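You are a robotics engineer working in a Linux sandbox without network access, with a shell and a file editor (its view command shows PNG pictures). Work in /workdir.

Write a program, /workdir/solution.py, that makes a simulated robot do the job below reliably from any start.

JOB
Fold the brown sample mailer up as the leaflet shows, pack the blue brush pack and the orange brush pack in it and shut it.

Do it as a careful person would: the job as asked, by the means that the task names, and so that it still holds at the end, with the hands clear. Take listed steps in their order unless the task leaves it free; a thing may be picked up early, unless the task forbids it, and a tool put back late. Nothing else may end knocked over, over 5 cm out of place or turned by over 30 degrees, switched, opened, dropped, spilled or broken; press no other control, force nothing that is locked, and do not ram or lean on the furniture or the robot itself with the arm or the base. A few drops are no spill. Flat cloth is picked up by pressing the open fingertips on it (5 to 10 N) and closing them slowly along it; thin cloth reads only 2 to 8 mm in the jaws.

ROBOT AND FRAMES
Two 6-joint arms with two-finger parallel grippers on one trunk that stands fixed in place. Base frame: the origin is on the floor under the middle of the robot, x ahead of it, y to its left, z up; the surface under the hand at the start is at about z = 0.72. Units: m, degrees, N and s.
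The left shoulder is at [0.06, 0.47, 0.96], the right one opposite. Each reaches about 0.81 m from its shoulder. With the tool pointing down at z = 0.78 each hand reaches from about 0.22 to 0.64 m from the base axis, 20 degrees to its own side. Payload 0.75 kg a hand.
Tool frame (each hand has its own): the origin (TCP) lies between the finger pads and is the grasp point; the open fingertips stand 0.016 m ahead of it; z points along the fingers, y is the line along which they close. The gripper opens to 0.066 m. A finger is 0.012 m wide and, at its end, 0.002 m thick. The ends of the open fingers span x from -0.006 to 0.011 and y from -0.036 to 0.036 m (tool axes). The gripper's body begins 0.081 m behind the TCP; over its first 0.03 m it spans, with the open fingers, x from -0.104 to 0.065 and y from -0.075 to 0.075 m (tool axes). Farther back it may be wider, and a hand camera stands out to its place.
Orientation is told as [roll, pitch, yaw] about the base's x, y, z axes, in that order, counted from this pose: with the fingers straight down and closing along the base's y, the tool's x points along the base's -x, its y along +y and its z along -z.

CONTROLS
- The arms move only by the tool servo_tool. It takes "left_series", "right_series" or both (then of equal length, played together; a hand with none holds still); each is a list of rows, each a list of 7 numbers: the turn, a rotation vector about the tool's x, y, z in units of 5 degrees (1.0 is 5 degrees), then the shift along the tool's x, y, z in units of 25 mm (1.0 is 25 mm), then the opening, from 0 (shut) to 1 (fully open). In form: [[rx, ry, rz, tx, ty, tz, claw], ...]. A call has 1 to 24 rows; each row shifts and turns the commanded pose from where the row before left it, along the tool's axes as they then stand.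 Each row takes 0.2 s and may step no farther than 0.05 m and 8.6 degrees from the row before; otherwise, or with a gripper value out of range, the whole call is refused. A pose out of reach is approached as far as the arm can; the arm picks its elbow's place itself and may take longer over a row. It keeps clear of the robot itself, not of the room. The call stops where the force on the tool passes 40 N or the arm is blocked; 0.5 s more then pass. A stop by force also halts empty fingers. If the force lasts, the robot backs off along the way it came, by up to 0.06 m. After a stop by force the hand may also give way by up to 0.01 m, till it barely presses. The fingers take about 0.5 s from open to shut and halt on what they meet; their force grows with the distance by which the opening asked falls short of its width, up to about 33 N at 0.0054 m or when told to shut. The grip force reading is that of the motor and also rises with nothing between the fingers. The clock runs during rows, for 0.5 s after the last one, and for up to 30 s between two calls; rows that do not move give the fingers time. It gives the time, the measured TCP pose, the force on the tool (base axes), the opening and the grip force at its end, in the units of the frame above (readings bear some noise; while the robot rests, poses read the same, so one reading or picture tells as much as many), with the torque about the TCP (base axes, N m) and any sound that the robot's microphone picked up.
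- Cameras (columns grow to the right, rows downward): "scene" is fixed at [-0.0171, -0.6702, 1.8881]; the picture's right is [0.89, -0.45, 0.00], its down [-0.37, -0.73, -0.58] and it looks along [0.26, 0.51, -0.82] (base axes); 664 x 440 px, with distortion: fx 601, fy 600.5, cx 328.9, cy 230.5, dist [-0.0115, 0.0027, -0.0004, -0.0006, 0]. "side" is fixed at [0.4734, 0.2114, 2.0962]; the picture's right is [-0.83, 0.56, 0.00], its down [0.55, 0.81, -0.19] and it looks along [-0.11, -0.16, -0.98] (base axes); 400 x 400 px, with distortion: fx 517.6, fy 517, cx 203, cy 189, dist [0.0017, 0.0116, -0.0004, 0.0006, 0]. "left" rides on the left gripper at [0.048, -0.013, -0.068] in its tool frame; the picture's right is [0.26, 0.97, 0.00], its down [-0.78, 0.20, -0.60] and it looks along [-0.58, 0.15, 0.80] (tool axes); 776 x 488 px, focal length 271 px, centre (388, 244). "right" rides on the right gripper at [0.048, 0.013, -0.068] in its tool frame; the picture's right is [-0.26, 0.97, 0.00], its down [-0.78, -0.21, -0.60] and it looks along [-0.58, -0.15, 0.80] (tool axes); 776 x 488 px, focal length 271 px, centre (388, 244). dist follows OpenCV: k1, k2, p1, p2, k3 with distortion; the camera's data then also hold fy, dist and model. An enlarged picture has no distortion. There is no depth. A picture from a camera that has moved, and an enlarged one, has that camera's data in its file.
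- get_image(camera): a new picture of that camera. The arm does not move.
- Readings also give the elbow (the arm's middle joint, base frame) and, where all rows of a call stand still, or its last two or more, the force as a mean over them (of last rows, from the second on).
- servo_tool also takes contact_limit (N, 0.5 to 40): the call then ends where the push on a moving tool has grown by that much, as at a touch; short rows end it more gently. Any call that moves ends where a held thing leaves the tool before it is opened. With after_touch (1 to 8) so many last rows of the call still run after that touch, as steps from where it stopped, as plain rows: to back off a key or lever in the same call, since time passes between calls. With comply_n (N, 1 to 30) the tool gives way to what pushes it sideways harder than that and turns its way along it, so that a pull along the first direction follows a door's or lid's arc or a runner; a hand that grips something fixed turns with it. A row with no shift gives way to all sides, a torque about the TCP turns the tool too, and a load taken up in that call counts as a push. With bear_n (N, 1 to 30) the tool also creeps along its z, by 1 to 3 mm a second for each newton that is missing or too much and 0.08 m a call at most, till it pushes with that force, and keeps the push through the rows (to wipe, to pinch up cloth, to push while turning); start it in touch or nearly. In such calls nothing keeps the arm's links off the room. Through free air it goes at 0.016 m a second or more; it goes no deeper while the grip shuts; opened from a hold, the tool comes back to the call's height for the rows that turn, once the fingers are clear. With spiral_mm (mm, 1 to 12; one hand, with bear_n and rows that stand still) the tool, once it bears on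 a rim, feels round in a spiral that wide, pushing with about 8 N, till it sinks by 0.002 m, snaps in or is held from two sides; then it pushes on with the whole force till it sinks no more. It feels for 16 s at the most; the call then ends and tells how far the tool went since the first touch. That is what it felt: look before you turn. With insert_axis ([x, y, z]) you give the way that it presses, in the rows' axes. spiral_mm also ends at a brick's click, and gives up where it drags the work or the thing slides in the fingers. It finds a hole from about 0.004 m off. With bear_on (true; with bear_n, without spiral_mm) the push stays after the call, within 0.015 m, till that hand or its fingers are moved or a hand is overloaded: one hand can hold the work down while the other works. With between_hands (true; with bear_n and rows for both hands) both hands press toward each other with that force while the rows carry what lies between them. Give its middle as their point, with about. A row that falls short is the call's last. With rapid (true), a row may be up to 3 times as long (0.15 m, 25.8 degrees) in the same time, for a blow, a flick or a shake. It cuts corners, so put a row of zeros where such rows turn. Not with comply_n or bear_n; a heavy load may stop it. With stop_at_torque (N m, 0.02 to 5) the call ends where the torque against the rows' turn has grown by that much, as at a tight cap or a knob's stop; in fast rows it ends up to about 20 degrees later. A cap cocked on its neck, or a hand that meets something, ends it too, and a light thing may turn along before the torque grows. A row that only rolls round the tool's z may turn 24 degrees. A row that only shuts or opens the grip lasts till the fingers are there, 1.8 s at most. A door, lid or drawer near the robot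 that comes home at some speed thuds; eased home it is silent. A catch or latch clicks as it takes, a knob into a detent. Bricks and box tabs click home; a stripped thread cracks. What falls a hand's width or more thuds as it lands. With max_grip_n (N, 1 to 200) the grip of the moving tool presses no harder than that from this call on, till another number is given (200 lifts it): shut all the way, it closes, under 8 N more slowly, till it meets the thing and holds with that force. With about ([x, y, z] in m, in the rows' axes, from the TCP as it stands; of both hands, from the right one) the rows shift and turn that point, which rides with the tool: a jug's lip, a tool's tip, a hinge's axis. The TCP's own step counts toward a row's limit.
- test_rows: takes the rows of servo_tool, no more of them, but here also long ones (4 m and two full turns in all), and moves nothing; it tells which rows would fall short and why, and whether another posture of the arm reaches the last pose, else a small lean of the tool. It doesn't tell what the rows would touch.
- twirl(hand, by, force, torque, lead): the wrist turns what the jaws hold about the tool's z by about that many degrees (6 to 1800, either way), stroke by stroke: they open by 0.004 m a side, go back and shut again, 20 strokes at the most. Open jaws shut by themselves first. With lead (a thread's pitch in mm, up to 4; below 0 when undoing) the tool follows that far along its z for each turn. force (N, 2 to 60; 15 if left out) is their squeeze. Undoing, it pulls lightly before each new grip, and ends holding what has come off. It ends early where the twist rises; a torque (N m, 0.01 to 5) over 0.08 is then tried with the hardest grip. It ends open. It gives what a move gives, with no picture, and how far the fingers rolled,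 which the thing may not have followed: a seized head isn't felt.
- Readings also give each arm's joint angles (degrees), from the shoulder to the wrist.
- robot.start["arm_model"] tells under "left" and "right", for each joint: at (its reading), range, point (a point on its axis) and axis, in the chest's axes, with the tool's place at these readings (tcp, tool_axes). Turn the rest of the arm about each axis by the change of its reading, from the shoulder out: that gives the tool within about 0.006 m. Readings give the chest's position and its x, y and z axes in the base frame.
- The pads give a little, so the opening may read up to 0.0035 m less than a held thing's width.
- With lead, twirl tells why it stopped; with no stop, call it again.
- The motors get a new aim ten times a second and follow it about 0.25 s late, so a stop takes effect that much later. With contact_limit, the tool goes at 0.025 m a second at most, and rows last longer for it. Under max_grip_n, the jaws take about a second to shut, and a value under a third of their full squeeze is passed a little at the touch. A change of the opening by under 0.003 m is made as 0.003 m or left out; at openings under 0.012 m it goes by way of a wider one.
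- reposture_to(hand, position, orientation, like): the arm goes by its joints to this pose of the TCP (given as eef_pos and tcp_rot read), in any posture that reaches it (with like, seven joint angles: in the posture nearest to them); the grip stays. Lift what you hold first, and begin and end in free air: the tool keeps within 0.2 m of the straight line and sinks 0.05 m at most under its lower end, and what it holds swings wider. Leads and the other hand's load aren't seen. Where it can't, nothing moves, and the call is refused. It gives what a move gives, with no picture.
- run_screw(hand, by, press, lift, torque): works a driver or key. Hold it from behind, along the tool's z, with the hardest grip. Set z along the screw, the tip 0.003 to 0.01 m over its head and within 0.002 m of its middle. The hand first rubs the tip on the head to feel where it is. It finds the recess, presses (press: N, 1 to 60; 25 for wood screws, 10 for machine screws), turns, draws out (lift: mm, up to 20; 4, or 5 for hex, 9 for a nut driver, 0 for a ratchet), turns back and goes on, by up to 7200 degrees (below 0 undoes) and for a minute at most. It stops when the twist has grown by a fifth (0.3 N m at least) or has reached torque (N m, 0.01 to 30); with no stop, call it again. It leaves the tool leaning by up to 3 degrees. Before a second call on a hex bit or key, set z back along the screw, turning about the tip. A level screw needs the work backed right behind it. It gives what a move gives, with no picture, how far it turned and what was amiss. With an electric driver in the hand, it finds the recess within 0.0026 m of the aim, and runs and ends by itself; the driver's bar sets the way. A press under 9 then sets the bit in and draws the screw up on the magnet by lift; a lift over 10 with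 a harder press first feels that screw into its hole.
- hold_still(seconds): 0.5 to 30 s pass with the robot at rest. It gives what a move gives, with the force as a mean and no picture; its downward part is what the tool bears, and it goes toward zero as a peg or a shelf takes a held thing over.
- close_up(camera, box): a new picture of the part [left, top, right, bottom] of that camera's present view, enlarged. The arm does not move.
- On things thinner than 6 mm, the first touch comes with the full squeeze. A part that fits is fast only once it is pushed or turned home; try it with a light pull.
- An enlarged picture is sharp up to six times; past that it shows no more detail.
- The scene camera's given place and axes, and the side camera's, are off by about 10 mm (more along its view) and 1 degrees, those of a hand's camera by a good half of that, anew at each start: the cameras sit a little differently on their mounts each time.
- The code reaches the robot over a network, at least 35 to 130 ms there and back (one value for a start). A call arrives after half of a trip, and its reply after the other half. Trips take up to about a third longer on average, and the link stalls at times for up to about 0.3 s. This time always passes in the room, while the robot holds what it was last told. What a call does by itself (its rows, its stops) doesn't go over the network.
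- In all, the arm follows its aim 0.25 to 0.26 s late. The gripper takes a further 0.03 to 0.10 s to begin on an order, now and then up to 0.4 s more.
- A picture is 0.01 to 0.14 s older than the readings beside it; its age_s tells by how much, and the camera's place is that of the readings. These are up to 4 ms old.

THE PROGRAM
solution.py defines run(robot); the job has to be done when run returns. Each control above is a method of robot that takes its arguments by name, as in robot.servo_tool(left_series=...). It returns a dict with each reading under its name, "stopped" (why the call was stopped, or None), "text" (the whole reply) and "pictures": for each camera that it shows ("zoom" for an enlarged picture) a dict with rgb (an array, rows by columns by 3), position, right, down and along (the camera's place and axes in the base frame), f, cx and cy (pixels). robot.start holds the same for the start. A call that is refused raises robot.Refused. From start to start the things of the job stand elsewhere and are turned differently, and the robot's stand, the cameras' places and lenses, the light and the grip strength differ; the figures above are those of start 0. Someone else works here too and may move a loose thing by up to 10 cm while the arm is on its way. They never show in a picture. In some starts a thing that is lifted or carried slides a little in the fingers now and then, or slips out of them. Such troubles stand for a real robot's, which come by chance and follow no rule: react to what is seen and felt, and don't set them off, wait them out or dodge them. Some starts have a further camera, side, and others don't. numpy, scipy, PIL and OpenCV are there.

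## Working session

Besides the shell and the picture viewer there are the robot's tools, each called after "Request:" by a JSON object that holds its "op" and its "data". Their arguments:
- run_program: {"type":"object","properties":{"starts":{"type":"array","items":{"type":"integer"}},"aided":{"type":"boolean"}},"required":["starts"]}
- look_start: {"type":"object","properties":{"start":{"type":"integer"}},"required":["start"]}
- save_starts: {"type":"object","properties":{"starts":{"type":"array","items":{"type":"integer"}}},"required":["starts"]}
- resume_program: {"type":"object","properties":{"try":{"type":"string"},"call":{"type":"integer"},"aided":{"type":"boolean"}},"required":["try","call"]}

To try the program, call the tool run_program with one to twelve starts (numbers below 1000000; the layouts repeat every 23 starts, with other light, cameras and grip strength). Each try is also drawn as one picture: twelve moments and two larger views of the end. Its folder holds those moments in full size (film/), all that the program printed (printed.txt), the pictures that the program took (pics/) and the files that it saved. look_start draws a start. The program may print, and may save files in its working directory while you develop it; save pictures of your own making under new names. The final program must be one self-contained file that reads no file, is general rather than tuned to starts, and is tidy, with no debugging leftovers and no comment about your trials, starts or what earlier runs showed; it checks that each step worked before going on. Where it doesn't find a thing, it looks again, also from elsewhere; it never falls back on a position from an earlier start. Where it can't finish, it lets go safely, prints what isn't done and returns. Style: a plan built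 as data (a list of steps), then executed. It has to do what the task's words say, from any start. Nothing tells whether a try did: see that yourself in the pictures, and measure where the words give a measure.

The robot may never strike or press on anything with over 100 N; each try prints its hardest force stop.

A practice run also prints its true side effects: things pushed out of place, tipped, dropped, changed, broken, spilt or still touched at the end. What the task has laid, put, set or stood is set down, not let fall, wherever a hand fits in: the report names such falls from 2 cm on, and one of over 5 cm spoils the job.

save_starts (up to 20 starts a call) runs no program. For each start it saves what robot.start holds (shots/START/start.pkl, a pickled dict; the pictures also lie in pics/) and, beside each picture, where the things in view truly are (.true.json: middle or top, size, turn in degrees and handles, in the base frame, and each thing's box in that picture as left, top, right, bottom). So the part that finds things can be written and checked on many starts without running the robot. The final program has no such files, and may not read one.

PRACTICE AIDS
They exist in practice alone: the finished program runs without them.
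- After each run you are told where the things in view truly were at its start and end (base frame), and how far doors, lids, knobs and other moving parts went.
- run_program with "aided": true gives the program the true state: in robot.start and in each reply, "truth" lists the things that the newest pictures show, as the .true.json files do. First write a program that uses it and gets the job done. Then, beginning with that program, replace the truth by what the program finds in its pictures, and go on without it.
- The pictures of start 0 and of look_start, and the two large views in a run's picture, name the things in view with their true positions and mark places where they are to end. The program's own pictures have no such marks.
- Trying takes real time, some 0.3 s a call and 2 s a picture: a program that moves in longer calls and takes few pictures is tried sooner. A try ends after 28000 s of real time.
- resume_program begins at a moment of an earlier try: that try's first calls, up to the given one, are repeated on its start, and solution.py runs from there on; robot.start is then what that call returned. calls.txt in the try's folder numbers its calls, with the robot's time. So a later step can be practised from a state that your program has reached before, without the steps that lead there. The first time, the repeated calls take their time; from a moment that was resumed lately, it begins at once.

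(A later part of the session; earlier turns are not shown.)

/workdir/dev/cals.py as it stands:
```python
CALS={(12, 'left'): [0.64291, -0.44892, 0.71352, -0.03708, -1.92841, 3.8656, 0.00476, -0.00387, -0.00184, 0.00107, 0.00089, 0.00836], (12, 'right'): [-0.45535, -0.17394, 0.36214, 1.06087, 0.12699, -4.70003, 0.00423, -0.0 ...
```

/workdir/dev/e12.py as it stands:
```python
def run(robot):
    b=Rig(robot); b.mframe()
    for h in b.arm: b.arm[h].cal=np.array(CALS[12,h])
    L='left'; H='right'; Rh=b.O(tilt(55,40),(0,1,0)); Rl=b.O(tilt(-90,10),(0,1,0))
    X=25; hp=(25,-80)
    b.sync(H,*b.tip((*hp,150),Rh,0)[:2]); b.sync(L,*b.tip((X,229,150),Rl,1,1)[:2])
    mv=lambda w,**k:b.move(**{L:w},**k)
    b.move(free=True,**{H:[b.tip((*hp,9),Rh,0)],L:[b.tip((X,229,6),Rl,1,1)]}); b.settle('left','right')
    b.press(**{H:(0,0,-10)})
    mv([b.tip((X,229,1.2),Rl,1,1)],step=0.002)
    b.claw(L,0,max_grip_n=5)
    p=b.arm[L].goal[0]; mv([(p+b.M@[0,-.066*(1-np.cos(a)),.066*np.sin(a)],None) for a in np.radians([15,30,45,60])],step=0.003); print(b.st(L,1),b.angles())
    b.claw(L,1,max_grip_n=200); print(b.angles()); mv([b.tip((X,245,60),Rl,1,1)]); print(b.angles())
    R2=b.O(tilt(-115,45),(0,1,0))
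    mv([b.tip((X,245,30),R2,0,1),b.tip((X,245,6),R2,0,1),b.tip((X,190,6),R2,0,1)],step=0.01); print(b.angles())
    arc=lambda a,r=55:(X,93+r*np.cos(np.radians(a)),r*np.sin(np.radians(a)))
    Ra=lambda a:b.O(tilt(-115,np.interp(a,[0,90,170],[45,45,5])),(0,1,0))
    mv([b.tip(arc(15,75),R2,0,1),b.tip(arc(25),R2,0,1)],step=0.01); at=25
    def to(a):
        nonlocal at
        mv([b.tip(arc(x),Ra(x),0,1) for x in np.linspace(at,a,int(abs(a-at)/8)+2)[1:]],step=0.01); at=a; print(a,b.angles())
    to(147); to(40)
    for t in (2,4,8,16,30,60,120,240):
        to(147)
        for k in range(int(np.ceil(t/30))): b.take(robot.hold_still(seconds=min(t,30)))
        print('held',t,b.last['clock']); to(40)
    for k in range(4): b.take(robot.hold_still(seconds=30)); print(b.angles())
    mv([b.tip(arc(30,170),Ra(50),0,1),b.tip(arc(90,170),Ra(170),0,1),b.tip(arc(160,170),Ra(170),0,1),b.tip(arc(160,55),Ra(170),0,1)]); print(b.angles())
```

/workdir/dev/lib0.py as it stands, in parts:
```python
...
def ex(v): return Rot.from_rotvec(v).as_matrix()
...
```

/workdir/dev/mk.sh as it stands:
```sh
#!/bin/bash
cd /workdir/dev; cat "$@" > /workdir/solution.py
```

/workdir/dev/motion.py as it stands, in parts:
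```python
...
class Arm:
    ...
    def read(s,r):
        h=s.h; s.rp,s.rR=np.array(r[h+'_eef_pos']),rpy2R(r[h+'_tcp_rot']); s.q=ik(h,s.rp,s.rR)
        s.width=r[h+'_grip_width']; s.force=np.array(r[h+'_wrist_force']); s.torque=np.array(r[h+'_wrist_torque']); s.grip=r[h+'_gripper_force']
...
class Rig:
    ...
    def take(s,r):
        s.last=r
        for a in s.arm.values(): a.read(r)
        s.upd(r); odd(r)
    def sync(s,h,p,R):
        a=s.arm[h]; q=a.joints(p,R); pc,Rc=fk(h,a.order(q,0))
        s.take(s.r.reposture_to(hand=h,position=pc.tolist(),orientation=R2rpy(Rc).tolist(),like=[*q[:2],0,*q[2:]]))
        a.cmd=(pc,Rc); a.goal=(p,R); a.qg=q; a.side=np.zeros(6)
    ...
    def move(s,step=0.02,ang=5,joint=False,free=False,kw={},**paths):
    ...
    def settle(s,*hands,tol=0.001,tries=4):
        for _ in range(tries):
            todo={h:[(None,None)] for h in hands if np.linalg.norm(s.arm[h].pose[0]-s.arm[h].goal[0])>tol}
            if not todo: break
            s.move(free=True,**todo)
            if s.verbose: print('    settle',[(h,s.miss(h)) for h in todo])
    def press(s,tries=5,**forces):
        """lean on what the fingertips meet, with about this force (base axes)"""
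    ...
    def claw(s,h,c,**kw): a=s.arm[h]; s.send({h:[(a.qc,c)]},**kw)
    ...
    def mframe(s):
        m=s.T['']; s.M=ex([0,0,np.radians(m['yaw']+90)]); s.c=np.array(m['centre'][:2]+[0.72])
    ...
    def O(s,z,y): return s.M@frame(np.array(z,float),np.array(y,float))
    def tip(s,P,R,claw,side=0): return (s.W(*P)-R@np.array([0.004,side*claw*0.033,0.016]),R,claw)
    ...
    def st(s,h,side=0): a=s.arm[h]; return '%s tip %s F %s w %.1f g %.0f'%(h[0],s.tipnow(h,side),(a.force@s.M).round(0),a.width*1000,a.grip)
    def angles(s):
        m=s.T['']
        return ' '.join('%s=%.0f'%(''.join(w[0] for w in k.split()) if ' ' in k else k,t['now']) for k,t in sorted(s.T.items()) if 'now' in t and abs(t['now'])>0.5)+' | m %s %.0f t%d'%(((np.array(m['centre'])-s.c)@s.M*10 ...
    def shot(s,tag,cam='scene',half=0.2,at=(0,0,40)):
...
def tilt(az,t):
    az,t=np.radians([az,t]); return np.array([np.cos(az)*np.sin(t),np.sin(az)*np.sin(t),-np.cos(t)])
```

Request:
{"op": "run_program", "data": {"starts": [12], "aided": true}}

```text
start 12: the program ran to its end; ended at 721 s after 57 calls; force stops 0; side effects: mailer is still touched; mailer left inner is still touched; picture: runs/026_start12/film.png
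truly, at the start (base frame, m): brown sample mailer middle [0.359, 0.101, 0.721], turned -59.0 degrees; blue brush pack middle [0.473, -0.228, 0.733], turned -70.0 degrees; brown sample mailer inside top [0.362, 0.103, 0.723], turned -59.0 degrees; orange brush pack middle [0.398, -0.256, 0.733], turned -70.0 degrees; black sample tray middle [0.435, -0.242, 0.724], turned -160.0 degrees; brown sample mailer front wall middle [0.288, 0.058, 0.721], turned to 0.0 degrees (shut 90.0, open 0.0); brown sample mailer left outer wall middle [0.295, 0.208, 0.721], turned to -0.0 degrees (shut 90.0, open 0.0); brown sample mailer back wall middle [0.43, 0.143, 0.721], turned to -0.0 degrees (shut 90.0, open 0.0); brown sample mailer left front ear middle [0.231, 0.155, 0.721], turned to -0.0 degrees (shut 90.0, open 0.0); brown sample mailer left back ear middle [0.371, 0.239, 0.721], turned to 0.0 degrees (shut 90.0, open 0.0); brown sample mailer left wall top middle [0.277, 0.238, 0.721], turned to -0.0 degrees (shut 90.0, open 0.0); brown sample mailer right outer wall middle [0.423, -0.007, 0.721], turned to -0.0 degrees (shut 90.0, open 0.0); brown sample mailer right front ear middle [0.347, -0.038, 0.721], turned to -0.0 degrees (shut 90.0, open 0.0); brown sample mailer left inner wall middle [0.259, 0.267, 0.721], turned to -0.0 degrees (shut 90.0, open 0.0); brown sample mailer right back ear middle [0.487, 0.046, 0.721], turned to 0.0 degrees (shut 90.0, open 0.0); brown sample mailer right inner wall middle [0.459, -0.066, 0.721], turned to -0.0 degrees (shut 90.0, open 0.0)
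truly, at the end (base frame, m): brown sample mailer middle [0.364, 0.09, 0.721], turned -56.0 degrees; blue brush pack middle [0.473, -0.228, 0.733], turned -70.0 degrees; brown sample mailer inside top [0.368, 0.093, 0.723], turned -56.0 degrees; orange brush pack middle [0.398, -0.256, 0.733], turned -70.0 degrees; brown sample mailer left inner wall middle [0.265, 0.24, 0.756], turned to 21.4 degrees (shut 90.0, open 0.0); brown sample mailer right outer wall middle [0.433, -0.014, 0.722], turned to 0.1 degrees (shut 90.0, open 0.0); brown sample mailer left wall top middle [0.277, 0.223, 0.729], turned to 27.6 degrees (shut 90.0, open 0.0); brown sample mailer left outer wall middle [0.295, 0.194, 0.724], turned to 5.0 degrees (shut 90.0, open 0.0); brown sample mailer right back ear middle [0.495, 0.042, 0.722], turned to 0.1 degrees (shut 90.0, open 0.0); brown sample mailer left back ear middle [0.37, 0.229, 0.722], turned to -0.0 degrees (shut 90.0, open 0.0); brown sample mailer right wall top middle [0.453, -0.043, 0.722], turned to -0.1 degrees (shut 90.0, open 0.0); brown sample mailer back wall middle [0.434, 0.136, 0.721], turned to 0.0 degrees (shut 90.0, open 0.0); brown sample mailer right front ear middle [0.359, -0.048, 0.722], turned to 0.0 degrees (shut 90.0, open 0.0); brown sample mailer right inner wall middle [0.471, -0.071, 0.722], turned to -0.1 degrees (shut 90.0, open 0.0); brown sample mailer front wall middle [0.295, 0.045, 0.722], turned to 0.0 degrees (shut 90.0, open 0.0); brown sample mailer left front ear middle [0.234, 0.139, 0.722], turned to -0.0 degrees (shut 90.0, open 0.0)
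truly, parts that move: brown sample mailer front wall turns from 90 (shut) to 0 (open) degrees: 0 at the start, 0 to 0.1 on the way, 0 at the end; brown sample mailer left outer wall turns from 90 (shut) to 0 (open) degrees: -0 at the start, -0 to 12.4 on the way, 5 at the end; brown sample mailer back wall turns from 90 (shut) to 0 (open) degrees: -0 at the start, -0 to -0 on the way, 0 at the end; brown sample mailer left front ear turns from 90 (shut) to 0 (open) degrees: -0 at the start, -0 to -0 on the way, -0 at the end; brown sample mailer left back ear turns from 90 (shut) to 0 (open) degrees: 0 at the start, 0 to 0 on the way, -0 at the end; brown sample mailer left wall top turns from 90 (shut) to 0 (open) degrees: -0 at the start, -0.9 to 42.3 on the way, 27.6 at the end; brown sample mailer right outer wall turns from 90 (shut) to 0 (open) degrees: -0 at the start, -0 to 0.1 on the way, 0.1 at the end; brown sample mailer right front ear turns from 90 (shut) to 0 (open) degrees: -0 at the start, -0 to -0 on the way, 0 at the end
l tip [ 25.3 163.6  65.9] F [-0. -0. -2.] w 0.0 g 0 liw=28 lwt=-1 | m [-1 -3  1] 0 t0
liw=28 lwt=-1 | m [-1 -3  1] 0 t0
liw=28 lwt=-1 | m [-1 -3  1] 0 t0
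liw=27 lwt=-1 | m [  2 -16   1] 2 t0
147 liw=29 low=12 lwt=42 | m [  4 -23   1] 3 t0
40 liw=22 low=4 lwt=28 | m [  4 -23   1] 3 t0
147 liw=22 low=9 lwt=31 | m [  3 -23   1] 3 t0
held 2 51.4
40 liw=21 low=5 lwt=27 | m [  3 -22   1] 3 t0
147 liw=22 low=9 lwt=31 | m [  3 -22   1] 3 t0
held 4 63.7
40 liw=21 low=5 lwt=26 | m [  2 -21   1] 3 t0
147 liw=22 low=9 lwt=31 | m [  2 -21   1] 3 t0
held 8 80.1
40 liw=21 low=4 lwt=27 | m [  3 -20   1] 3 t0
147 liw=22 low=9 lwt=31 | m [  3 -20   1] 3 t0
held 16 104.4
40 liw=21 low=4 lwt=28 | m [  2 -20   1] 3 t0
147 liw=22 low=9 lwt=31 | m [  2 -20   1] 3 t0
held 30 142.7
40 liw=21 low=5 lwt=28 | m [  2 -19   1] 3 t0
147 liw=22 low=9 lwt=31 | m [  2 -19   1] 3 t0
held 60 211.7
40 liw=22 low=5 lwt=28 | m [  1 -17   1] 3 t0
147 liw=22 low=9 lwt=31 | m [  1 -17   1] 3 t0
held 120 341.9
40 liw=22 low=6 lwt=28 | m [  1 -14   1] 3 t0
147 liw=22 low=9 lwt=31 | m [  0 -14   1] 3 t0
held 240 594.6
40 liw=22 low=6 lwt=30 | m [ -1 -13   1] 3 t0
liw=22 low=5 lwt=28 | m [ -1 -13   1] 3 t0
liw=22 low=5 lwt=28 | m [ -1 -13   1] 3 t0
liw=21 low=5 lwt=28 | m [ -1 -13   1] 3 t0
liw=21 low=5 lwt=28 | m [ -1 -12   1] 3 t0
```

```bash
cd /workdir/dev; python3 - <<'E'
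s=open('e12.py').read()
s=s.replace("b.tip((X,190,6),R2,0,1)]","b.tip((X,205,6),R2,0,1)]")
s=s.replace("mv([b.tip(arc(15,75),R2,0,1),b.tip(arc(25),R2,0,1)],step=0.01); at=25","mv([b.tip(arc(a,r),R2,0,1) for a,r in ((15,110),(30,103),(45,95),(55,85),(55,70),(55,55))],step=0.01); at=55; print(b.angles())")
s=s.replace("    to(147); to(40)","    to(146); to(40)\n    if b.T['left outer wall']['now']<50: return").replace("to(147)","to(146)")
open('e12.py','w').write(s)
E
./mk.sh lib0.py kin.py cals.py motion.py e12.py; sed -i '$ d' /workdir/solution.py
```

```text
(no output)
```

Request:
{"op": "run_program", "data": {"starts": [12], "aided": true}}

```text
start 12: the program ran to its end; ended at 46 s after 18 calls; force stops 0; side effects: mailer is still touched; mailer left inner is still touched; picture: runs/027_start12/film.png
truly, at the start (base frame, m): brown sample mailer middle [0.359, 0.101, 0.721], turned -59.0 degrees; blue brush pack middle [0.473, -0.228, 0.733], turned -70.0 degrees; brown sample mailer inside top [0.362, 0.103, 0.723], turned -59.0 degrees; orange brush pack middle [0.398, -0.256, 0.733], turned -70.0 degrees; black sample tray middle [0.435, -0.242, 0.724], turned -160.0 degrees; brown sample mailer front wall middle [0.288, 0.058, 0.721], turned to 0.0 degrees (shut 90.0, open 0.0); brown sample mailer left outer wall middle [0.295, 0.208, 0.721], turned to -0.0 degrees (shut 90.0, open 0.0); brown sample mailer back wall middle [0.43, 0.143, 0.721], turned to -0.0 degrees (shut 90.0, open 0.0); brown sample mailer left front ear middle [0.231, 0.155, 0.721], turned to -0.0 degrees (shut 90.0, open 0.0); brown sample mailer left back ear middle [0.371, 0.239, 0.721], turned to 0.0 degrees (shut 90.0, open 0.0); brown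 sample mailer left wall top middle [0.277, 0.238, 0.721], turned to -0.0 degrees (shut 90.0, open 0.0); brown sample mailer right outer wall middle [0.423, -0.007, 0.721], turned to -0.0 degrees (shut 90.0, open 0.0); brown sample mailer right front ear middle [0.347, -0.038, 0.721], turned to -0.0 degrees (shut 90.0, open 0.0); brown sample mailer left inner wall middle [0.259, 0.267, 0.721], turned to -0.0 degrees (shut 90.0, open 0.0); brown sample mailer right back ear middle [0.487, 0.046, 0.721], turned to 0.0 degrees (shut 90.0, open 0.0); brown sample mailer right inner wall middle [0.459, -0.066, 0.721], turned to -0.0 degrees (shut 90.0, open 0.0)
truly, at the end (base frame, m): brown sample mailer middle [0.36, 0.097, 0.721], turned -58.0 degrees; blue brush pack middle [0.473, -0.228, 0.733], turned -70.0 degrees; brown sample mailer inside top [0.364, 0.099, 0.723], turned -58.0 degrees; orange brush pack middle [0.398, -0.256, 0.733], turned -70.0 degrees; brown sample mailer right outer wall middle [0.426, -0.01, 0.722], turned to 0.1 degrees (shut 90.0, open 0.0); brown sample mailer left inner wall middle [0.268, 0.246, 0.755], turned to 60.3 degrees (shut 90.0, open 0.0); brown sample mailer left wall top middle [0.277, 0.233, 0.727], turned to 0.8 degrees (shut 90.0, open 0.0); brown sample mailer left outer wall middle [0.295, 0.203, 0.724], turned to 4.3 degrees (shut 90.0, open 0.0); brown sample mailer right back ear middle [0.489, 0.044, 0.722], turned to 0.1 degrees (shut 90.0, open 0.0); brown sample mailer left back ear middle [0.371, 0.235, 0.722], turned to -0.0 degrees (shut 90.0, open 0.0); brown sample mailer right wall top middle [0.444, -0.04, 0.722], turned to 0.0 degrees (shut 90.0, open 0.0); brown sample mailer back wall middle [0.431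, 0.14, 0.721], turned to 0.0 degrees (shut 90.0, open 0.0); brown sample mailer right front ear middle [0.35, -0.042, 0.722], turned to 0.0 degrees (shut 90.0, open 0.0); brown sample mailer right inner wall middle [0.462, -0.068, 0.722], turned to -0.0 degrees (shut 90.0, open 0.0); brown sample mailer left front ear middle [0.232, 0.15, 0.722], turned to -0.0 degrees (shut 90.0, open 0.0); brown sample mailer front wall middle [0.29, 0.053, 0.722], turned to 0.1 degrees (shut 90.0, open 0.0)
truly, parts that move: brown sample mailer front wall turns from 90 (shut) to 0 (open) degrees: 0 at the start, 0 to 0.1 on the way, 0.1 at the end; brown sample mailer left outer wall turns from 90 (shut) to 0 (open) degrees: -0 at the start, -0 to 14.4 on the way, 4.3 at the end; brown sample mailer back wall turns from 90 (shut) to 0 (open) degrees: -0 at the start, -0 to -0 on the way, 0 at the end; brown sample mailer left front ear turns from 90 (shut) to 0 (open) degrees: -0 at the start, -0 to -0 on the way, -0 at the end; brown sample mailer left back ear turns from 90 (shut) to 0 (open) degrees: 0 at the start, 0 to 0 on the way, -0 at the end; brown sample mailer left wall top turns from 90 (shut) to 0 (open) degrees: -0 at the start, -0.8 to 12.2 on the way, 0.8 at the end; brown sample mailer right outer wall turns from 90 (shut) to 0 (open) degrees: -0 at the start, -0 to 0.1 on the way, 0.1 at the end; brown sample mailer right front ear turns from 90 (shut) to 0 (open) degrees: -0 at the start, -0 to -0 on the way, 0 at the end
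l tip [ 24.6 163.5  65.9] F [-0. -0. -2.] w 0.0 g 7 liw=27 lwt=-1 | m [-2 -3  1] 0 t0
liw=27 lwt=-1 | m [-2 -3  1] 0 t0
liw=27 lwt=-1 | m [-2 -3  1] 0 t0
liw=26 lwt=-1 | m [-1 -4  1] 1 t0
liw=119 low=14 lwt=12 | m [-1 -4  1] 1 t0
146 liw=63 low=5 lwt=1 | m [-1 -4  1] 1 t0
40 liw=60 low=4 lwt=1 | m [-1 -4  1] 1 t0
```

```bash
cd /workdir/dev; python3 - <<'E'
s=open('e12.py').read()
s=s.replace("b.tip((X,205,6),R2,0,1)]","b.tip((X,190,6),R2,0,1)]")
s=s.replace("mv([b.tip(arc(a,r),R2,0,1) for a,r in ((15,110),(30,103),(45,95),(55,85),(55,70),(55,55))],step=0.01); at=55; print(b.angles())","mv([b.tip(arc(15,75),R2,0,1),b.tip(arc(25),R2,0,1)],step=0.01); at=25")
s=s.replace("    to(146); to(40)\n    if","    for a in (50,70,90,60,20,146,40): to(a)\n    if")
open('e12.py','w').write(s)
E
./mk.sh lib0.py kin.py cals.py motion.py e12.py; sed -i '$ d' /workdir/solution.py
```

```text
(no output)
```

Request:
{"op": "run_program", "data": {"starts": [12], "aided": true}}

```text
start 12: the program ran to its end; ended at 732 s after 63 calls; force stops 0; side effects: mailer is still touched; picture: runs/028_start12/film.png
truly, at the start (base frame, m): brown sample mailer middle [0.359, 0.101, 0.721], turned -59.0 degrees; blue brush pack middle [0.473, -0.228, 0.733], turned -70.0 degrees; brown sample mailer inside top [0.362, 0.103, 0.723], turned -59.0 degrees; orange brush pack middle [0.398, -0.256, 0.733], turned -70.0 degrees; black sample tray middle [0.435, -0.242, 0.724], turned -160.0 degrees; brown sample mailer front wall middle [0.288, 0.058, 0.721], turned to 0.0 degrees (shut 90.0, open 0.0); brown sample mailer left outer wall middle [0.295, 0.208, 0.721], turned to -0.0 degrees (shut 90.0, open 0.0); brown sample mailer back wall middle [0.43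, 0.143, 0.721], turned to -0.0 degrees (shut 90.0, open 0.0); brown sample mailer left front ear middle [0.231, 0.155, 0.721], turned to -0.0 degrees (shut 90.0, open 0.0); brown sample mailer left back ear middle [0.371, 0.239, 0.721], turned to 0.0 degrees (shut 90.0, open 0.0); brown sample mailer left wall top middle [0.277, 0.238, 0.721], turned to -0.0 degrees (shut 90.0, open 0.0); brown sample mailer right outer wall middle [0.423, -0.007, 0.721], turned to -0.0 degrees (shut 90.0, open 0.0); brown sample mailer right front ear middle [0.347, -0.038, 0.721], turned to -0.0 degrees (shut 90.0, open 0.0); brown sample mailer left inner wall middle [0.259, 0.267, 0.721], turned to -0.0 degrees (shut 90.0, open 0.0); brown sample mailer right back ear middle [0.487, 0.046, 0.721], turned to 0.0 degrees (shut 90.0, open 0.0); brown sample mailer right inner wall middle [0.459, -0.066, 0.721], turned to -0.0 degrees (shut 90.0, open 0.0)
truly, at the end (base frame, m): brown sample mailer middle [0.367, 0.088, 0.721], turned -56.0 degrees; blue brush pack middle [0.473, -0.228, 0.733], turned -70.0 degrees; brown sample mailer inside top [0.37, 0.09, 0.723], turned -56.0 degrees; orange brush pack middle [0.398, -0.256, 0.733], turned -70.0 degrees; brown sample mailer right outer wall middle [0.437, -0.016, 0.722], turned to 0.1 degrees (shut 90.0, open 0.0); brown sample mailer right back ear middle [0.497, 0.04, 0.722], turned to 0.1 degrees (shut 90.0, open 0.0); brown sample mailer left back ear middle [0.371, 0.226, 0.722], turned to -0.0 degrees (shut 90.0, open 0.0); brown sample mailer left outer wall middle [0.312, 0.168, 0.753], turned to 83.7 degrees (shut 90.0, open 0.0); brown sample mailer left wall top middle [0.31, 0.171, 0.788], turned to 2.0 degrees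 (shut 90.0, open 0.0); brown sample mailer right wall top middle [0.456, -0.045, 0.722], turned to -0.0 degrees (shut 90.0, open 0.0); brown sample mailer back wall middle [0.436, 0.134, 0.721], turned to 0.0 degrees (shut 90.0, open 0.0); brown sample mailer left inner wall middle [0.324, 0.15, 0.809], turned to 59.0 degrees (shut 90.0, open 0.0); brown sample mailer right front ear middle [0.362, -0.051, 0.722], turned to 0.0 degrees (shut 90.0, open 0.0); brown sample mailer right inner wall middle [0.475, -0.073, 0.722], turned to -0.0 degrees (shut 90.0, open 0.0); brown sample mailer front wall middle [0.298, 0.041, 0.722], turned to 0.0 degrees (shut 90.0, open 0.0); brown sample mailer left front ear middle [0.236, 0.135, 0.722], turned to -0.0 degrees (shut 90.0, open 0.0)
truly, parts that move: brown sample mailer front wall turns from 90 (shut) to 0 (open) degrees: 0 at the start, 0 to 0.1 on the way, 0 at the end; brown sample mailer left outer wall turns from 90 (shut) to 0 (open) degrees: -0 at the start, -0 to 139.6 on the way, 83.7 at the end; brown sample mailer back wall turns from 90 (shut) to 0 (open) degrees: -0 at the start, -0 to -0 on the way, 0 at the end; brown sample mailer left front ear turns from 90 (shut) to 0 (open) degrees: -0 at the start, -0 to -0 on the way, -0 at the end; brown sample mailer left back ear turns from 90 (shut) to 0 (open) degrees: 0 at the start, 0 to 0 on the way, -0 at the end; brown sample mailer left wall top turns from 90 (shut) to 0 (open) degrees: -0 at the start, -1 to 15.3 on the way, 2 at the end; brown sample mailer right outer wall turns from 90 (shut) to 0 (open) degrees: -0 at the start, -0 to 0.2 on the way, 0.1 at the end; brown sample mailer right front ear turns from 90 (shut) to 0 (open) degrees: -0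 at the start, -0 to -0 on the way, 0 at the end
l tip [ 24.1 163.   66.7] F [ 1. -1. -2.] w 0.0 g 18 liw=27 lwt=-1 | m [ 0 -2  1] 0 t0
liw=27 lwt=-1 | m [ 0 -2  1] 0 t0
liw=27 lwt=-1 | m [-1 -3  1] 0 t0
liw=26 lwt=-1 | m [  2 -16   1] 2 t0
50 liw=68 low=22 lwt=15 | m [  4 -26   1] 3 t0
70 liw=104 low=41 lwt=15 | m [  4 -26   1] 3 t0
90 liw=118 low=32 lwt=11 | m [  3 -25   1] 3 t0
60 liw=105 low=11 lwt=8 | m [  3 -25   1] 3 t0
20 liw=61 low=17 lwt=3 | m [  3 -25   1] 3 t0
146 liw=60 low=131 lwt=2 | m [  3 -25   1] 3 t0
40 liw=60 low=66 lwt=2 | m [  4 -25   1] 3 t0
146 liw=60 low=132 lwt=2 | m [  3 -24   1] 3 t0
held 2 62.5
40 liw=60 low=76 lwt=2 | m [  3 -24   1] 3 t0
146 liw=60 low=131 lwt=2 | m [  4 -23   1] 3 t0
held 4 74.9
40 liw=60 low=78 lwt=2 | m [  3 -23   1] 3 t0
146 liw=60 low=134 lwt=2 | m [  3 -23   1] 3 t0
held 8 91.2
40 liw=60 low=81 lwt=2 | m [  3 -23   1] 3 t0
146 liw=60 low=133 lwt=2 | m [  3 -23   1] 3 t0
held 16 115.6
40 liw=60 low=81 lwt=2 | m [  2 -21   1] 3 t0
146 liw=60 low=133 lwt=2 | m [  2 -21   1] 3 t0
held 30 153.9
40 liw=60 low=82 lwt=2 | m [  2 -20   1] 3 t0
146 liw=59 low=135 lwt=2 | m [  2 -20   1] 3 t0
held 60 222.9
40 liw=59 low=83 lwt=2 | m [  1 -19   1] 3 t0
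146 liw=59 low=138 lwt=2 | m [  1 -19   1] 3 t0
held 120 353.1
40 liw=59 low=84 lwt=2 | m [  1 -18   1] 3 t0
146 liw=59 low=135 lwt=2 | m [  1 -18   1] 3 t0
held 240 605.8
40 liw=59 low=84 lwt=2 | m [  1 -17   1] 3 t0
liw=59 low=84 lwt=2 | m [  0 -16   1] 3 t0
liw=59 low=84 lwt=2 | m [  0 -16   1] 3 t0
liw=59 low=84 lwt=2 | m [  0 -16   1] 3 t0
liw=59 low=84 lwt=2 | m [  0 -15   1] 3 t0
```

```bash
cd /workdir/dev; cat > e13.py <<'E'
def run(robot):
    b=Rig(robot); b.mframe(); M0,c0=b.M,b.c
    for h in b.arm: b.arm[h].cal=np.array(CALS[12,h])
    L='left'; H='right'; mv=lambda w,**k:b.move(**{L:w},**k)
    R=b.O((0,0,-1),(0,1,0))
    b.sync(L,*b.tip((0,0,100),R,1)[:2]); mv([b.tip((0,0,5),R,1)],free=True)
    mv([(None,None)]*5,kw=dict(bear_n=8)); print(b.st(L),b.angles())
    for u in (0.25,0.5,0.75,1):
        b.M=ex([0,0,np.radians(-46*u)])@M0; b.c=c0+np.array([0,0.04,0])*u
        mv([b.tip((0,0,5),b.O((0,0,-1),(0,1,0)),1)],step=0.005,ang=2,kw=dict(bear_n=8)); print(b.st(L),b.angles())
    mv([b.tip((0,0,100),b.O((0,0,-1),(0,1,0)),1)]); b.mframe()
    Rh=b.O(tilt(90,40),(0,1,0)); Rl=b.O(tilt(0,10),(1,0,0)); Y=55; hp=(42,-50)
    b.sync(L,*b.tip((-118,Y,120),Rl,1,-1)[:2]); b.sync(H,*b.tip((*hp,150),Rh,0)[:2])
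    b.move(free=True,**{H:[b.tip((*hp,9),Rh,0)],L:[b.tip((-118,Y,6),Rl,1,-1)]}); b.settle('left','right')
    b.press(**{H:(0,0,-10)}); print(b.st(H),b.angles())
    mv([b.tip((-118,Y,1.2),Rl,1,-1)],step=0.002); print(b.st(L,-1))
    b.claw(L,0,max_grip_n=5); print(b.st(L,-1),b.angles())
    p=b.arm[L].goal[0]
    for a in np.radians([10,20,30,45]): mv([(p+b.M@[.062*(1-np.cos(a)),0,.062*np.sin(a)],None)],step=0.003); print(b.st(L,-1),b.angles())
    b.take(robot.hold_still(seconds=4)); b.claw(L,1,max_grip_n=200); print(b.angles())
    if b.T['front wall']['now']<10: return
    arc=lambda a,r:(-51.5-r*np.cos(np.radians(a)),Y,r*np.sin(np.radians(a)))
    mv([b.tip((-122,Y,45),Rl,1,-1),b.tip((-122,Y,7),Rl,1,-1),b.tip((-110,Y,7),Rl,1,-1)],step=0.01); print(b.angles())
    Rv=b.O((0,0,-1),(1,0,0))
    for a,r in ((25,55),(45,50),(70,48),(90,48),(120,48),(140,48),(120,48),(90,48),(140,48)):
        mv([b.tip(arc(a,r),Rl if a<80 else Rv,0.6 if a>50 else 1,-1)],step=0.005); print(a,b.st(L,-1),b.angles())
    b.take(robot.hold_still(seconds=8)); mv([b.tip(arc(a,48),Rv,0.6,-1) for a in (120,100,75)],step=0.01); b.shot('up')
    for a in (60,40,20,8):
        mv([b.tip(arc(x,48),Rv,0.6,1) for x in range(100,a-1,-4)],step=0.01); print('back to',b.angles())
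        mv([b.tip(arc(x,48),Rv,1,1) for x in range(a,101,4)],step=0.01); print('  rest',b.angles())
E
./mk.sh lib0.py kin.py cals.py motion.py e13.py
```

```text
(no output)
```

Request:
{"op": "run_program", "data": {"starts": [12], "aided": true}}

```text
start 12: the program crashed; ended at 18 s after 9 calls; force stops 0; side effects: none; picture: runs/029_start12/film.png
truly, at the start (base frame, m): brown sample mailer middle [0.359, 0.101, 0.721], turned -59.0 degrees; blue brush pack middle [0.473, -0.228, 0.733], turned -70.0 degrees; brown sample mailer inside top [0.362, 0.103, 0.723], turned -59.0 degrees; orange brush pack middle [0.398, -0.256, 0.733], turned -70.0 degrees; black sample tray middle [0.435, -0.242, 0.724], turned -160.0 degrees; brown sample mailer front wall middle [0.288, 0.058, 0.721], turned to 0.0 degrees (shut 90.0, open 0.0); brown sample mailer left outer wall middle [0.295, 0.208, 0.721], turned to -0.0 degrees (shut 90.0, open 0.0); brown sample mailer back wall middle [0.43, 0.143, 0.721], turned to -0.0 degrees (shut 90.0, open 0.0); brown sample mailer left front ear middle [0.231, 0.155, 0.721], turned to -0.0 degrees (shut 90.0, open 0.0); brown sample mailer left back ear middle [0.371, 0.239, 0.721], turned to 0.0 degrees (shut 90.0, open 0.0); brown sample mailer left wall top middle [0.277, 0.238, 0.721], turned to -0.0 degrees (shut 90.0, open 0.0); brown sample mailer right outer wall middle [0.423, -0.007, 0.721], turned to -0.0 degrees (shut 90.0, open 0.0); brown sample mailer right front ear middle [0.347, -0.038, 0.721], turned to -0.0 degrees (shut 90.0, open 0.0); brown sample mailer left inner wall middle [0.259, 0.267, 0.721], turned to -0.0 degrees (shut 90.0, open 0.0); brown sample mailer right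 back ear middle [0.487, 0.046, 0.721], turned to 0.0 degrees (shut 90.0, open 0.0); brown sample mailer right inner wall middle [0.459, -0.066, 0.721], turned to -0.0 degrees (shut 90.0, open 0.0)
truly, at the end (base frame, m): brown sample mailer middle [0.373, 0.131, 0.722], turned -64.0 degrees; blue brush pack middle [0.473, -0.228, 0.733], turned -70.0 degrees; brown sample mailer inside top [0.376, 0.133, 0.723], turned -64.0 degrees; orange brush pack middle [0.398, -0.256, 0.733], turned -70.0 degrees; brown sample mailer front wall middle [0.298, 0.095, 0.722], turned to 0.1 degrees (shut 90.0, open 0.0); brown sample mailer left front ear middle [0.25, 0.196, 0.722], turned to 0.0 degrees (shut 90.0, open 0.0); brown sample mailer left outer wall middle [0.318, 0.243, 0.722], turned to 0.0 degrees (shut 90.0, open 0.0); brown sample mailer left wall top middle [0.303, 0.275, 0.722], turned to -0.0 degrees (shut 90.0, open 0.0); brown sample mailer right front ear middle [0.349, -0.006, 0.722], turned to 0.0 degrees (shut 90.0, open 0.0); brown sample mailer left inner wall middle [0.288, 0.305, 0.722], turned to -0.0 degrees (shut 90.0, open 0.0); brown sample mailer back wall middle [0.447, 0.167, 0.721], turned to -0.0 degrees (shut 90.0, open 0.0); brown sample mailer left back ear middle [0.397, 0.268, 0.722], turned to 0.1 degrees (shut 90.0, open 0.0); brown sample mailer right outer wall middle [0.427, 0.019, 0.722], turned to 0.0 degrees (shut 90.0, open 0.0); brown sample mailer right wall top middle [0.443, -0.013, 0.722], turned to 0.0 degrees (shut 90.0, open 0.0); brown sample mailer right back ear middle [0.495, 0.066, 0.722], turned to 0.0 degrees (shut 90.0, open 0.0); brown sample mailer lid middle [0.52, 0.203, 0.722], turned to 0.0 degrees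 (shut 90.0, open 0.0)
truly, parts that move: brown sample mailer front wall turns from 90 (shut) to 0 (open) degrees: 0 at the start, 0 to 0.1 on the way, 0.1 at the end; brown sample mailer left outer wall turns from 90 (shut) to 0 (open) degrees: -0 at the start, -0 to -0 on the way, 0 at the end; brown sample mailer back wall turns from 90 (shut) to 0 (open) degrees: -0 at the start, -0 to -0 on the way, -0 at the end; brown sample mailer left front ear turns from 90 (shut) to 0 (open) degrees: -0 at the start, -0 to -0 on the way, 0 at the end; brown sample mailer left back ear turns from 90 (shut) to 0 (open) degrees: 0 at the start, 0 to 0.1 on the way, 0.1 at the end; brown sample mailer left wall top turns from 90 (shut) to 0 (open) degrees: -0 at the start, -0 to -0 on the way, -0 at the end; brown sample mailer right outer wall turns from 90 (shut) to 0 (open) degrees: -0 at the start, -0 to 0.1 on the way, 0 at the end; brown sample mailer right front ear turns from 90 (shut) to 0 (open) degrees: -0 at the start, -0 to -0 on the way, 0 at the end
l tip [ 2.3 -7.8  4.7] F [-0.  6. 14.] w 66.0 g 1  | m [-1 -1  1] 0 t0
l tip [ -3.9 -15.3   5.5] F [-2. -6.  9.] w 65.5 g 0  | m [-2 -9  1] 12 t0
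l tip [ -0.8 -15.9   5.2] F [-2. -6.  9.] w 65.5 g 0  | m [  4 -11   1] 21 t0
l tip [  3.2 -15.8   5.1] F [ 0. -6.  9.] w 65.3 g 0  | m [ 10 -11   1] 32 t0
l tip [  6.  -14.    4.6] F [ 1. -6.  8.] w 65.3 g 0  | m [17 -9  1] 41 t0
Traceback (most recent call last):
  File "solution.py", line 201, in run
    b.sync(L,*b.tip((-118,Y,120),Rl,1,-1)[:2]); b.sync(H,*b.tip((*hp,150),Rh,0)[:2])
                                                ~~~~~~^^^^^^^^^^^^^^^^^^^^^^^^^^^^^^
  File "solution.py", line 110, in sync
    a=s.arm[h]; q=a.joints(p,R); pc,Rc=fk(h,a.order(q,0))
                  ~~~~~~~~^^^^^
  File "solution.py", line 97, in joints
    if q is None: raise Short('out of reach')
                  ^^^^^^^^^^^^^^^^^^^^^^^^^^^
<run_path>.Short: out of reach
```

```bash
cd /workdir; head -12 runs/029_start12/printed.txt
```

```text
l tip [ 2.3 -7.8  4.7] F [-0.  6. 14.] w 66.0 g 1  | m [-1 -1  1] 0 t0
l tip [ -3.9 -15.3   5.5] F [-2. -6.  9.] w 65.5 g 0  | m [-2 -9  1] 12 t0
l tip [ -0.8 -15.9   5.2] F [-2. -6.  9.] w 65.5 g 0  | m [  4 -11   1] 21 t0
l tip [  3.2 -15.8   5.1] F [ 0. -6.  9.] w 65.3 g 0  | m [ 10 -11   1] 32 t0
l tip [  6.  -14.    4.6] F [ 1. -6.  8.] w 65.3 g 0  | m [17 -9  1] 41 t0
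Traceback (most recent call last):
  File "solution.py", line 201, in run
    b.sync(L,*b.tip((-118,Y,120),Rl,1,-1)[:2]); b.sync(H,*b.tip((*hp,150),Rh,0)[:2])
```

```bash
cd /workdir; ls; ls dev; ls runs | tail -5; cat dev/lib0.py dev/kin.py
```

```text
dev
pics
runs
shots
show.py
solution.py
start0
CAL.pkl
cal.pkl
cals.py
e1.py
e10.py
e11.py
e12.py
e13.py
e2.py
e3.py
e4.py
e5.py
e6.py
e7.py
e8.py
e9.py
flatfit.py
g.py
geo.py
kin.py
last.sh
lay.py
lay2.py
lib0.py
lib1.py
mk.sh
model.py
mont.py
motion.py
rect.py
rect2.py
t.py
t2.py
t3.py
t4.py
t5.py
true_poses.npy
025_start12
026_start12
027_start12
028_start12
029_start12
import numpy as np, json, pickle, cv2
from scipy.spatial.transform import Rotation as Rot
from PIL import Image
np.set_printoptions(precision=4,suppress=True,linewidth=160)
R0=np.diag([-1.,1.,-1.])
def rpy2R(r): return Rot.from_euler('xyz',r,degrees=True).as_matrix()@R0
def R2rpy(R): return Rot.from_matrix(R@R0).as_euler('xyz',degrees=True)
def rv(R): return Rot.from_matrix(R).as_rotvec()
def ex(v): return Rot.from_rotvec(v).as_matrix()
def unit(v): v=np.asarray(v,float); return v/np.linalg.norm(v)
def odd(r):
    for l in r['text'].split('\n'):
        if not l.startswith(('left_','right_','clock','chest','left joints allow','right joints allow')): print('  !',l)
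class Bot:
    def __init__(s,robot):
        s.r=robot; s.last=robot.start; s.cmd={}; s.claw={}
        for h in ('left','right'):
            s.cmd[h]=s.pose(h); s.claw[h]=min(1,s.last[h+'_grip_width']/0.066)
    def pose(s,h): return np.array(s.last[h+'_eef_pos']),rpy2R(s.last[h+'_tcp_rot'])
    def rows(s,h,wps,step=0.03,ang=7):
        p,R=s.cmd[h]; c=s.claw[h]; out=[]
        for w in wps:
            p1=p if w[0] is None else np.array(w[0],float); R1=R if w[1] is None else w[1]; c1=c if len(w)<3 or w[2] is None else w[2]
            d=rv(R.T@R1); n=int(max(1,np.ceil(np.linalg.norm(p1-p)/step),np.ceil(np.degrees(np.linalg.norm(d))/ang)))
            dp=(p1-p)/n
            for i in range(n):
                out.append(list(np.degrees(d/n)/5)+list(R.T@dp/0.025)+[c1]); R=R@ex(d/n); p=p+dp
            c=c1
        s.cmd[h]=(p,R); s.claw[h]=c
        return out
    def go(s,left=None,right=None,step=0.03,ang=7,**kw):
        ser={h:s.rows(h,w,step,ang) for h,w in (('left',left),('right',right)) if w}
        n=max(len(v) for v in ser.values())
        for h,v in ser.items(): v+= [[0]*6+[v[-1][6]]]*(n-len(v))
        for i in range(0,n,24):
            s.last=s.r.servo_tool(**{h+'_series':[[float(x) for x in r] for r in v[i:i+24]] for h,v in ser.items()},**kw)
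            odd(s.last)
            if 'out of reach' in s.last['text']: raise RuntimeError('short')
            if s.last['stopped']: break
        return s.last
    def err(s,h):
        p,R=s.pose(h); pc,Rc=s.cmd[h]
        return 'err mm %s deg %s F %s'%(np.round((p-pc)*1000,1),np.round(np.degrees(rv(R@Rc.T)),1),s.last[h+'_wrist_force'])
def proj(pic,P):
    d=np.asarray(P)-pic['position']; z=d@pic['along']
    return np.stack([pic['cx']+pic['f']*(d@pic['right'])/z,pic['cy']+pic['f']*(d@pic['down'])/z],-1)
def zoom_at(robot,cam,P,half):
    pic=robot.start['pictures'][cam]; u=proj(pic,P); h,w=pic['rgb'].shape[:2]
    r=half*pic['f']/((P-pic['position'])@pic['along']); ry=r*h/w
    cx=np.clip(u[0],r,w-r); cy=np.clip(u[1],ry,h-ry)
    return robot.close_up(camera=cam,box=[int(cx-r),int(cy-ry),int(cx+r),int(cy+ry)])
def frame(z,y):
    z=unit(z); y=unit(y-z*(np.dot(y,z))); return np.stack([np.cross(y,z),y,z],1)
UP,FORE,HAND=np.hypot(.3,.06),.3,.1997
BEND=np.degrees(np.arctan2(.06,.3))
def ik(h,p,R):
    """joint angles (6) as read, for the wrist-down posture; None if out of reach"""
    sg=1 if h=='left' else -1
    w=np.asarray(p)-HAND*R[:,2]-[.06,.47*sg,.96]
    az=np.arctan2(w[1],w[0]); r=np.hypot(w[0],w[1]); d=np.hypot(r,w[2])
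    c=(d*d-UP*UP-FORE*FORE)/(2*UP*FORE)
    if abs(c)>1: return None
    e=np.arccos(c); a=np.arctan2(r,w[2])-np.arctan2(FORE*np.sin(e),UP+FORE*np.cos(e))
    F=ex([0,0,az])@ex([0,a+e,0])   # z along the forearm
    Q=F.T@R
    q6=np.arccos(np.clip(Q[2,2],-1,1)); q5=np.arctan2(Q[1,2],Q[0,2]); q7=np.arctan2(Q[2,1],-Q[2,0])
    return np.array([-sg*np.degrees(az),np.degrees(a)-BEND,np.degrees(e)+BEND,-sg*np.degrees(q5),np.degrees(q6),-np.degrees(q7)*sg])
def fk(h,q,full=False):
    sg=1 if h=='left' else -1; a=np.radians(q); p=np.array([.06,.47*sg,.96]); R=np.eye(3); J=[]
    for ax,ang,off in (((0,0,-sg),a[0],(0,0,0)),((0,1,0),a[1],(.06,0,.3)),((0,1,0),a[2],(0,0,.3)),((0,0,-sg),a[3],(0,0,0)),((0,1,0),a[4],(0,0,HAND)),((0,0,-sg),a[5],(0,0,0))):
        J.append((p,R@ax)); R=R@ex(np.array(ax)*ang); p=p+R@off
    return (p,R,J) if full else (p,R)
def gravity(h,q):
    """torque of gravity about each joint"""
    p,R,J=fk(h,q,True); sh,el,wr=J[1][0],J[2][0],J[4][0]
    mass=[(0.79,sh+(el-sh)*0.68,1),(0.32,el+(wr-el)*0.35,2),(0.41,el+(wr-el)*0.84,3),(0.115,wr+R[:,2]*0.047,4),(0.6,p+R@[-0.012,0,-0.095],5)]
    return np.array([sum(m*np.cross(c-o,[0,0,-9.81])@ax for m,c,k in mass if k>=j) for j,(o,ax) in enumerate(J)])
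```

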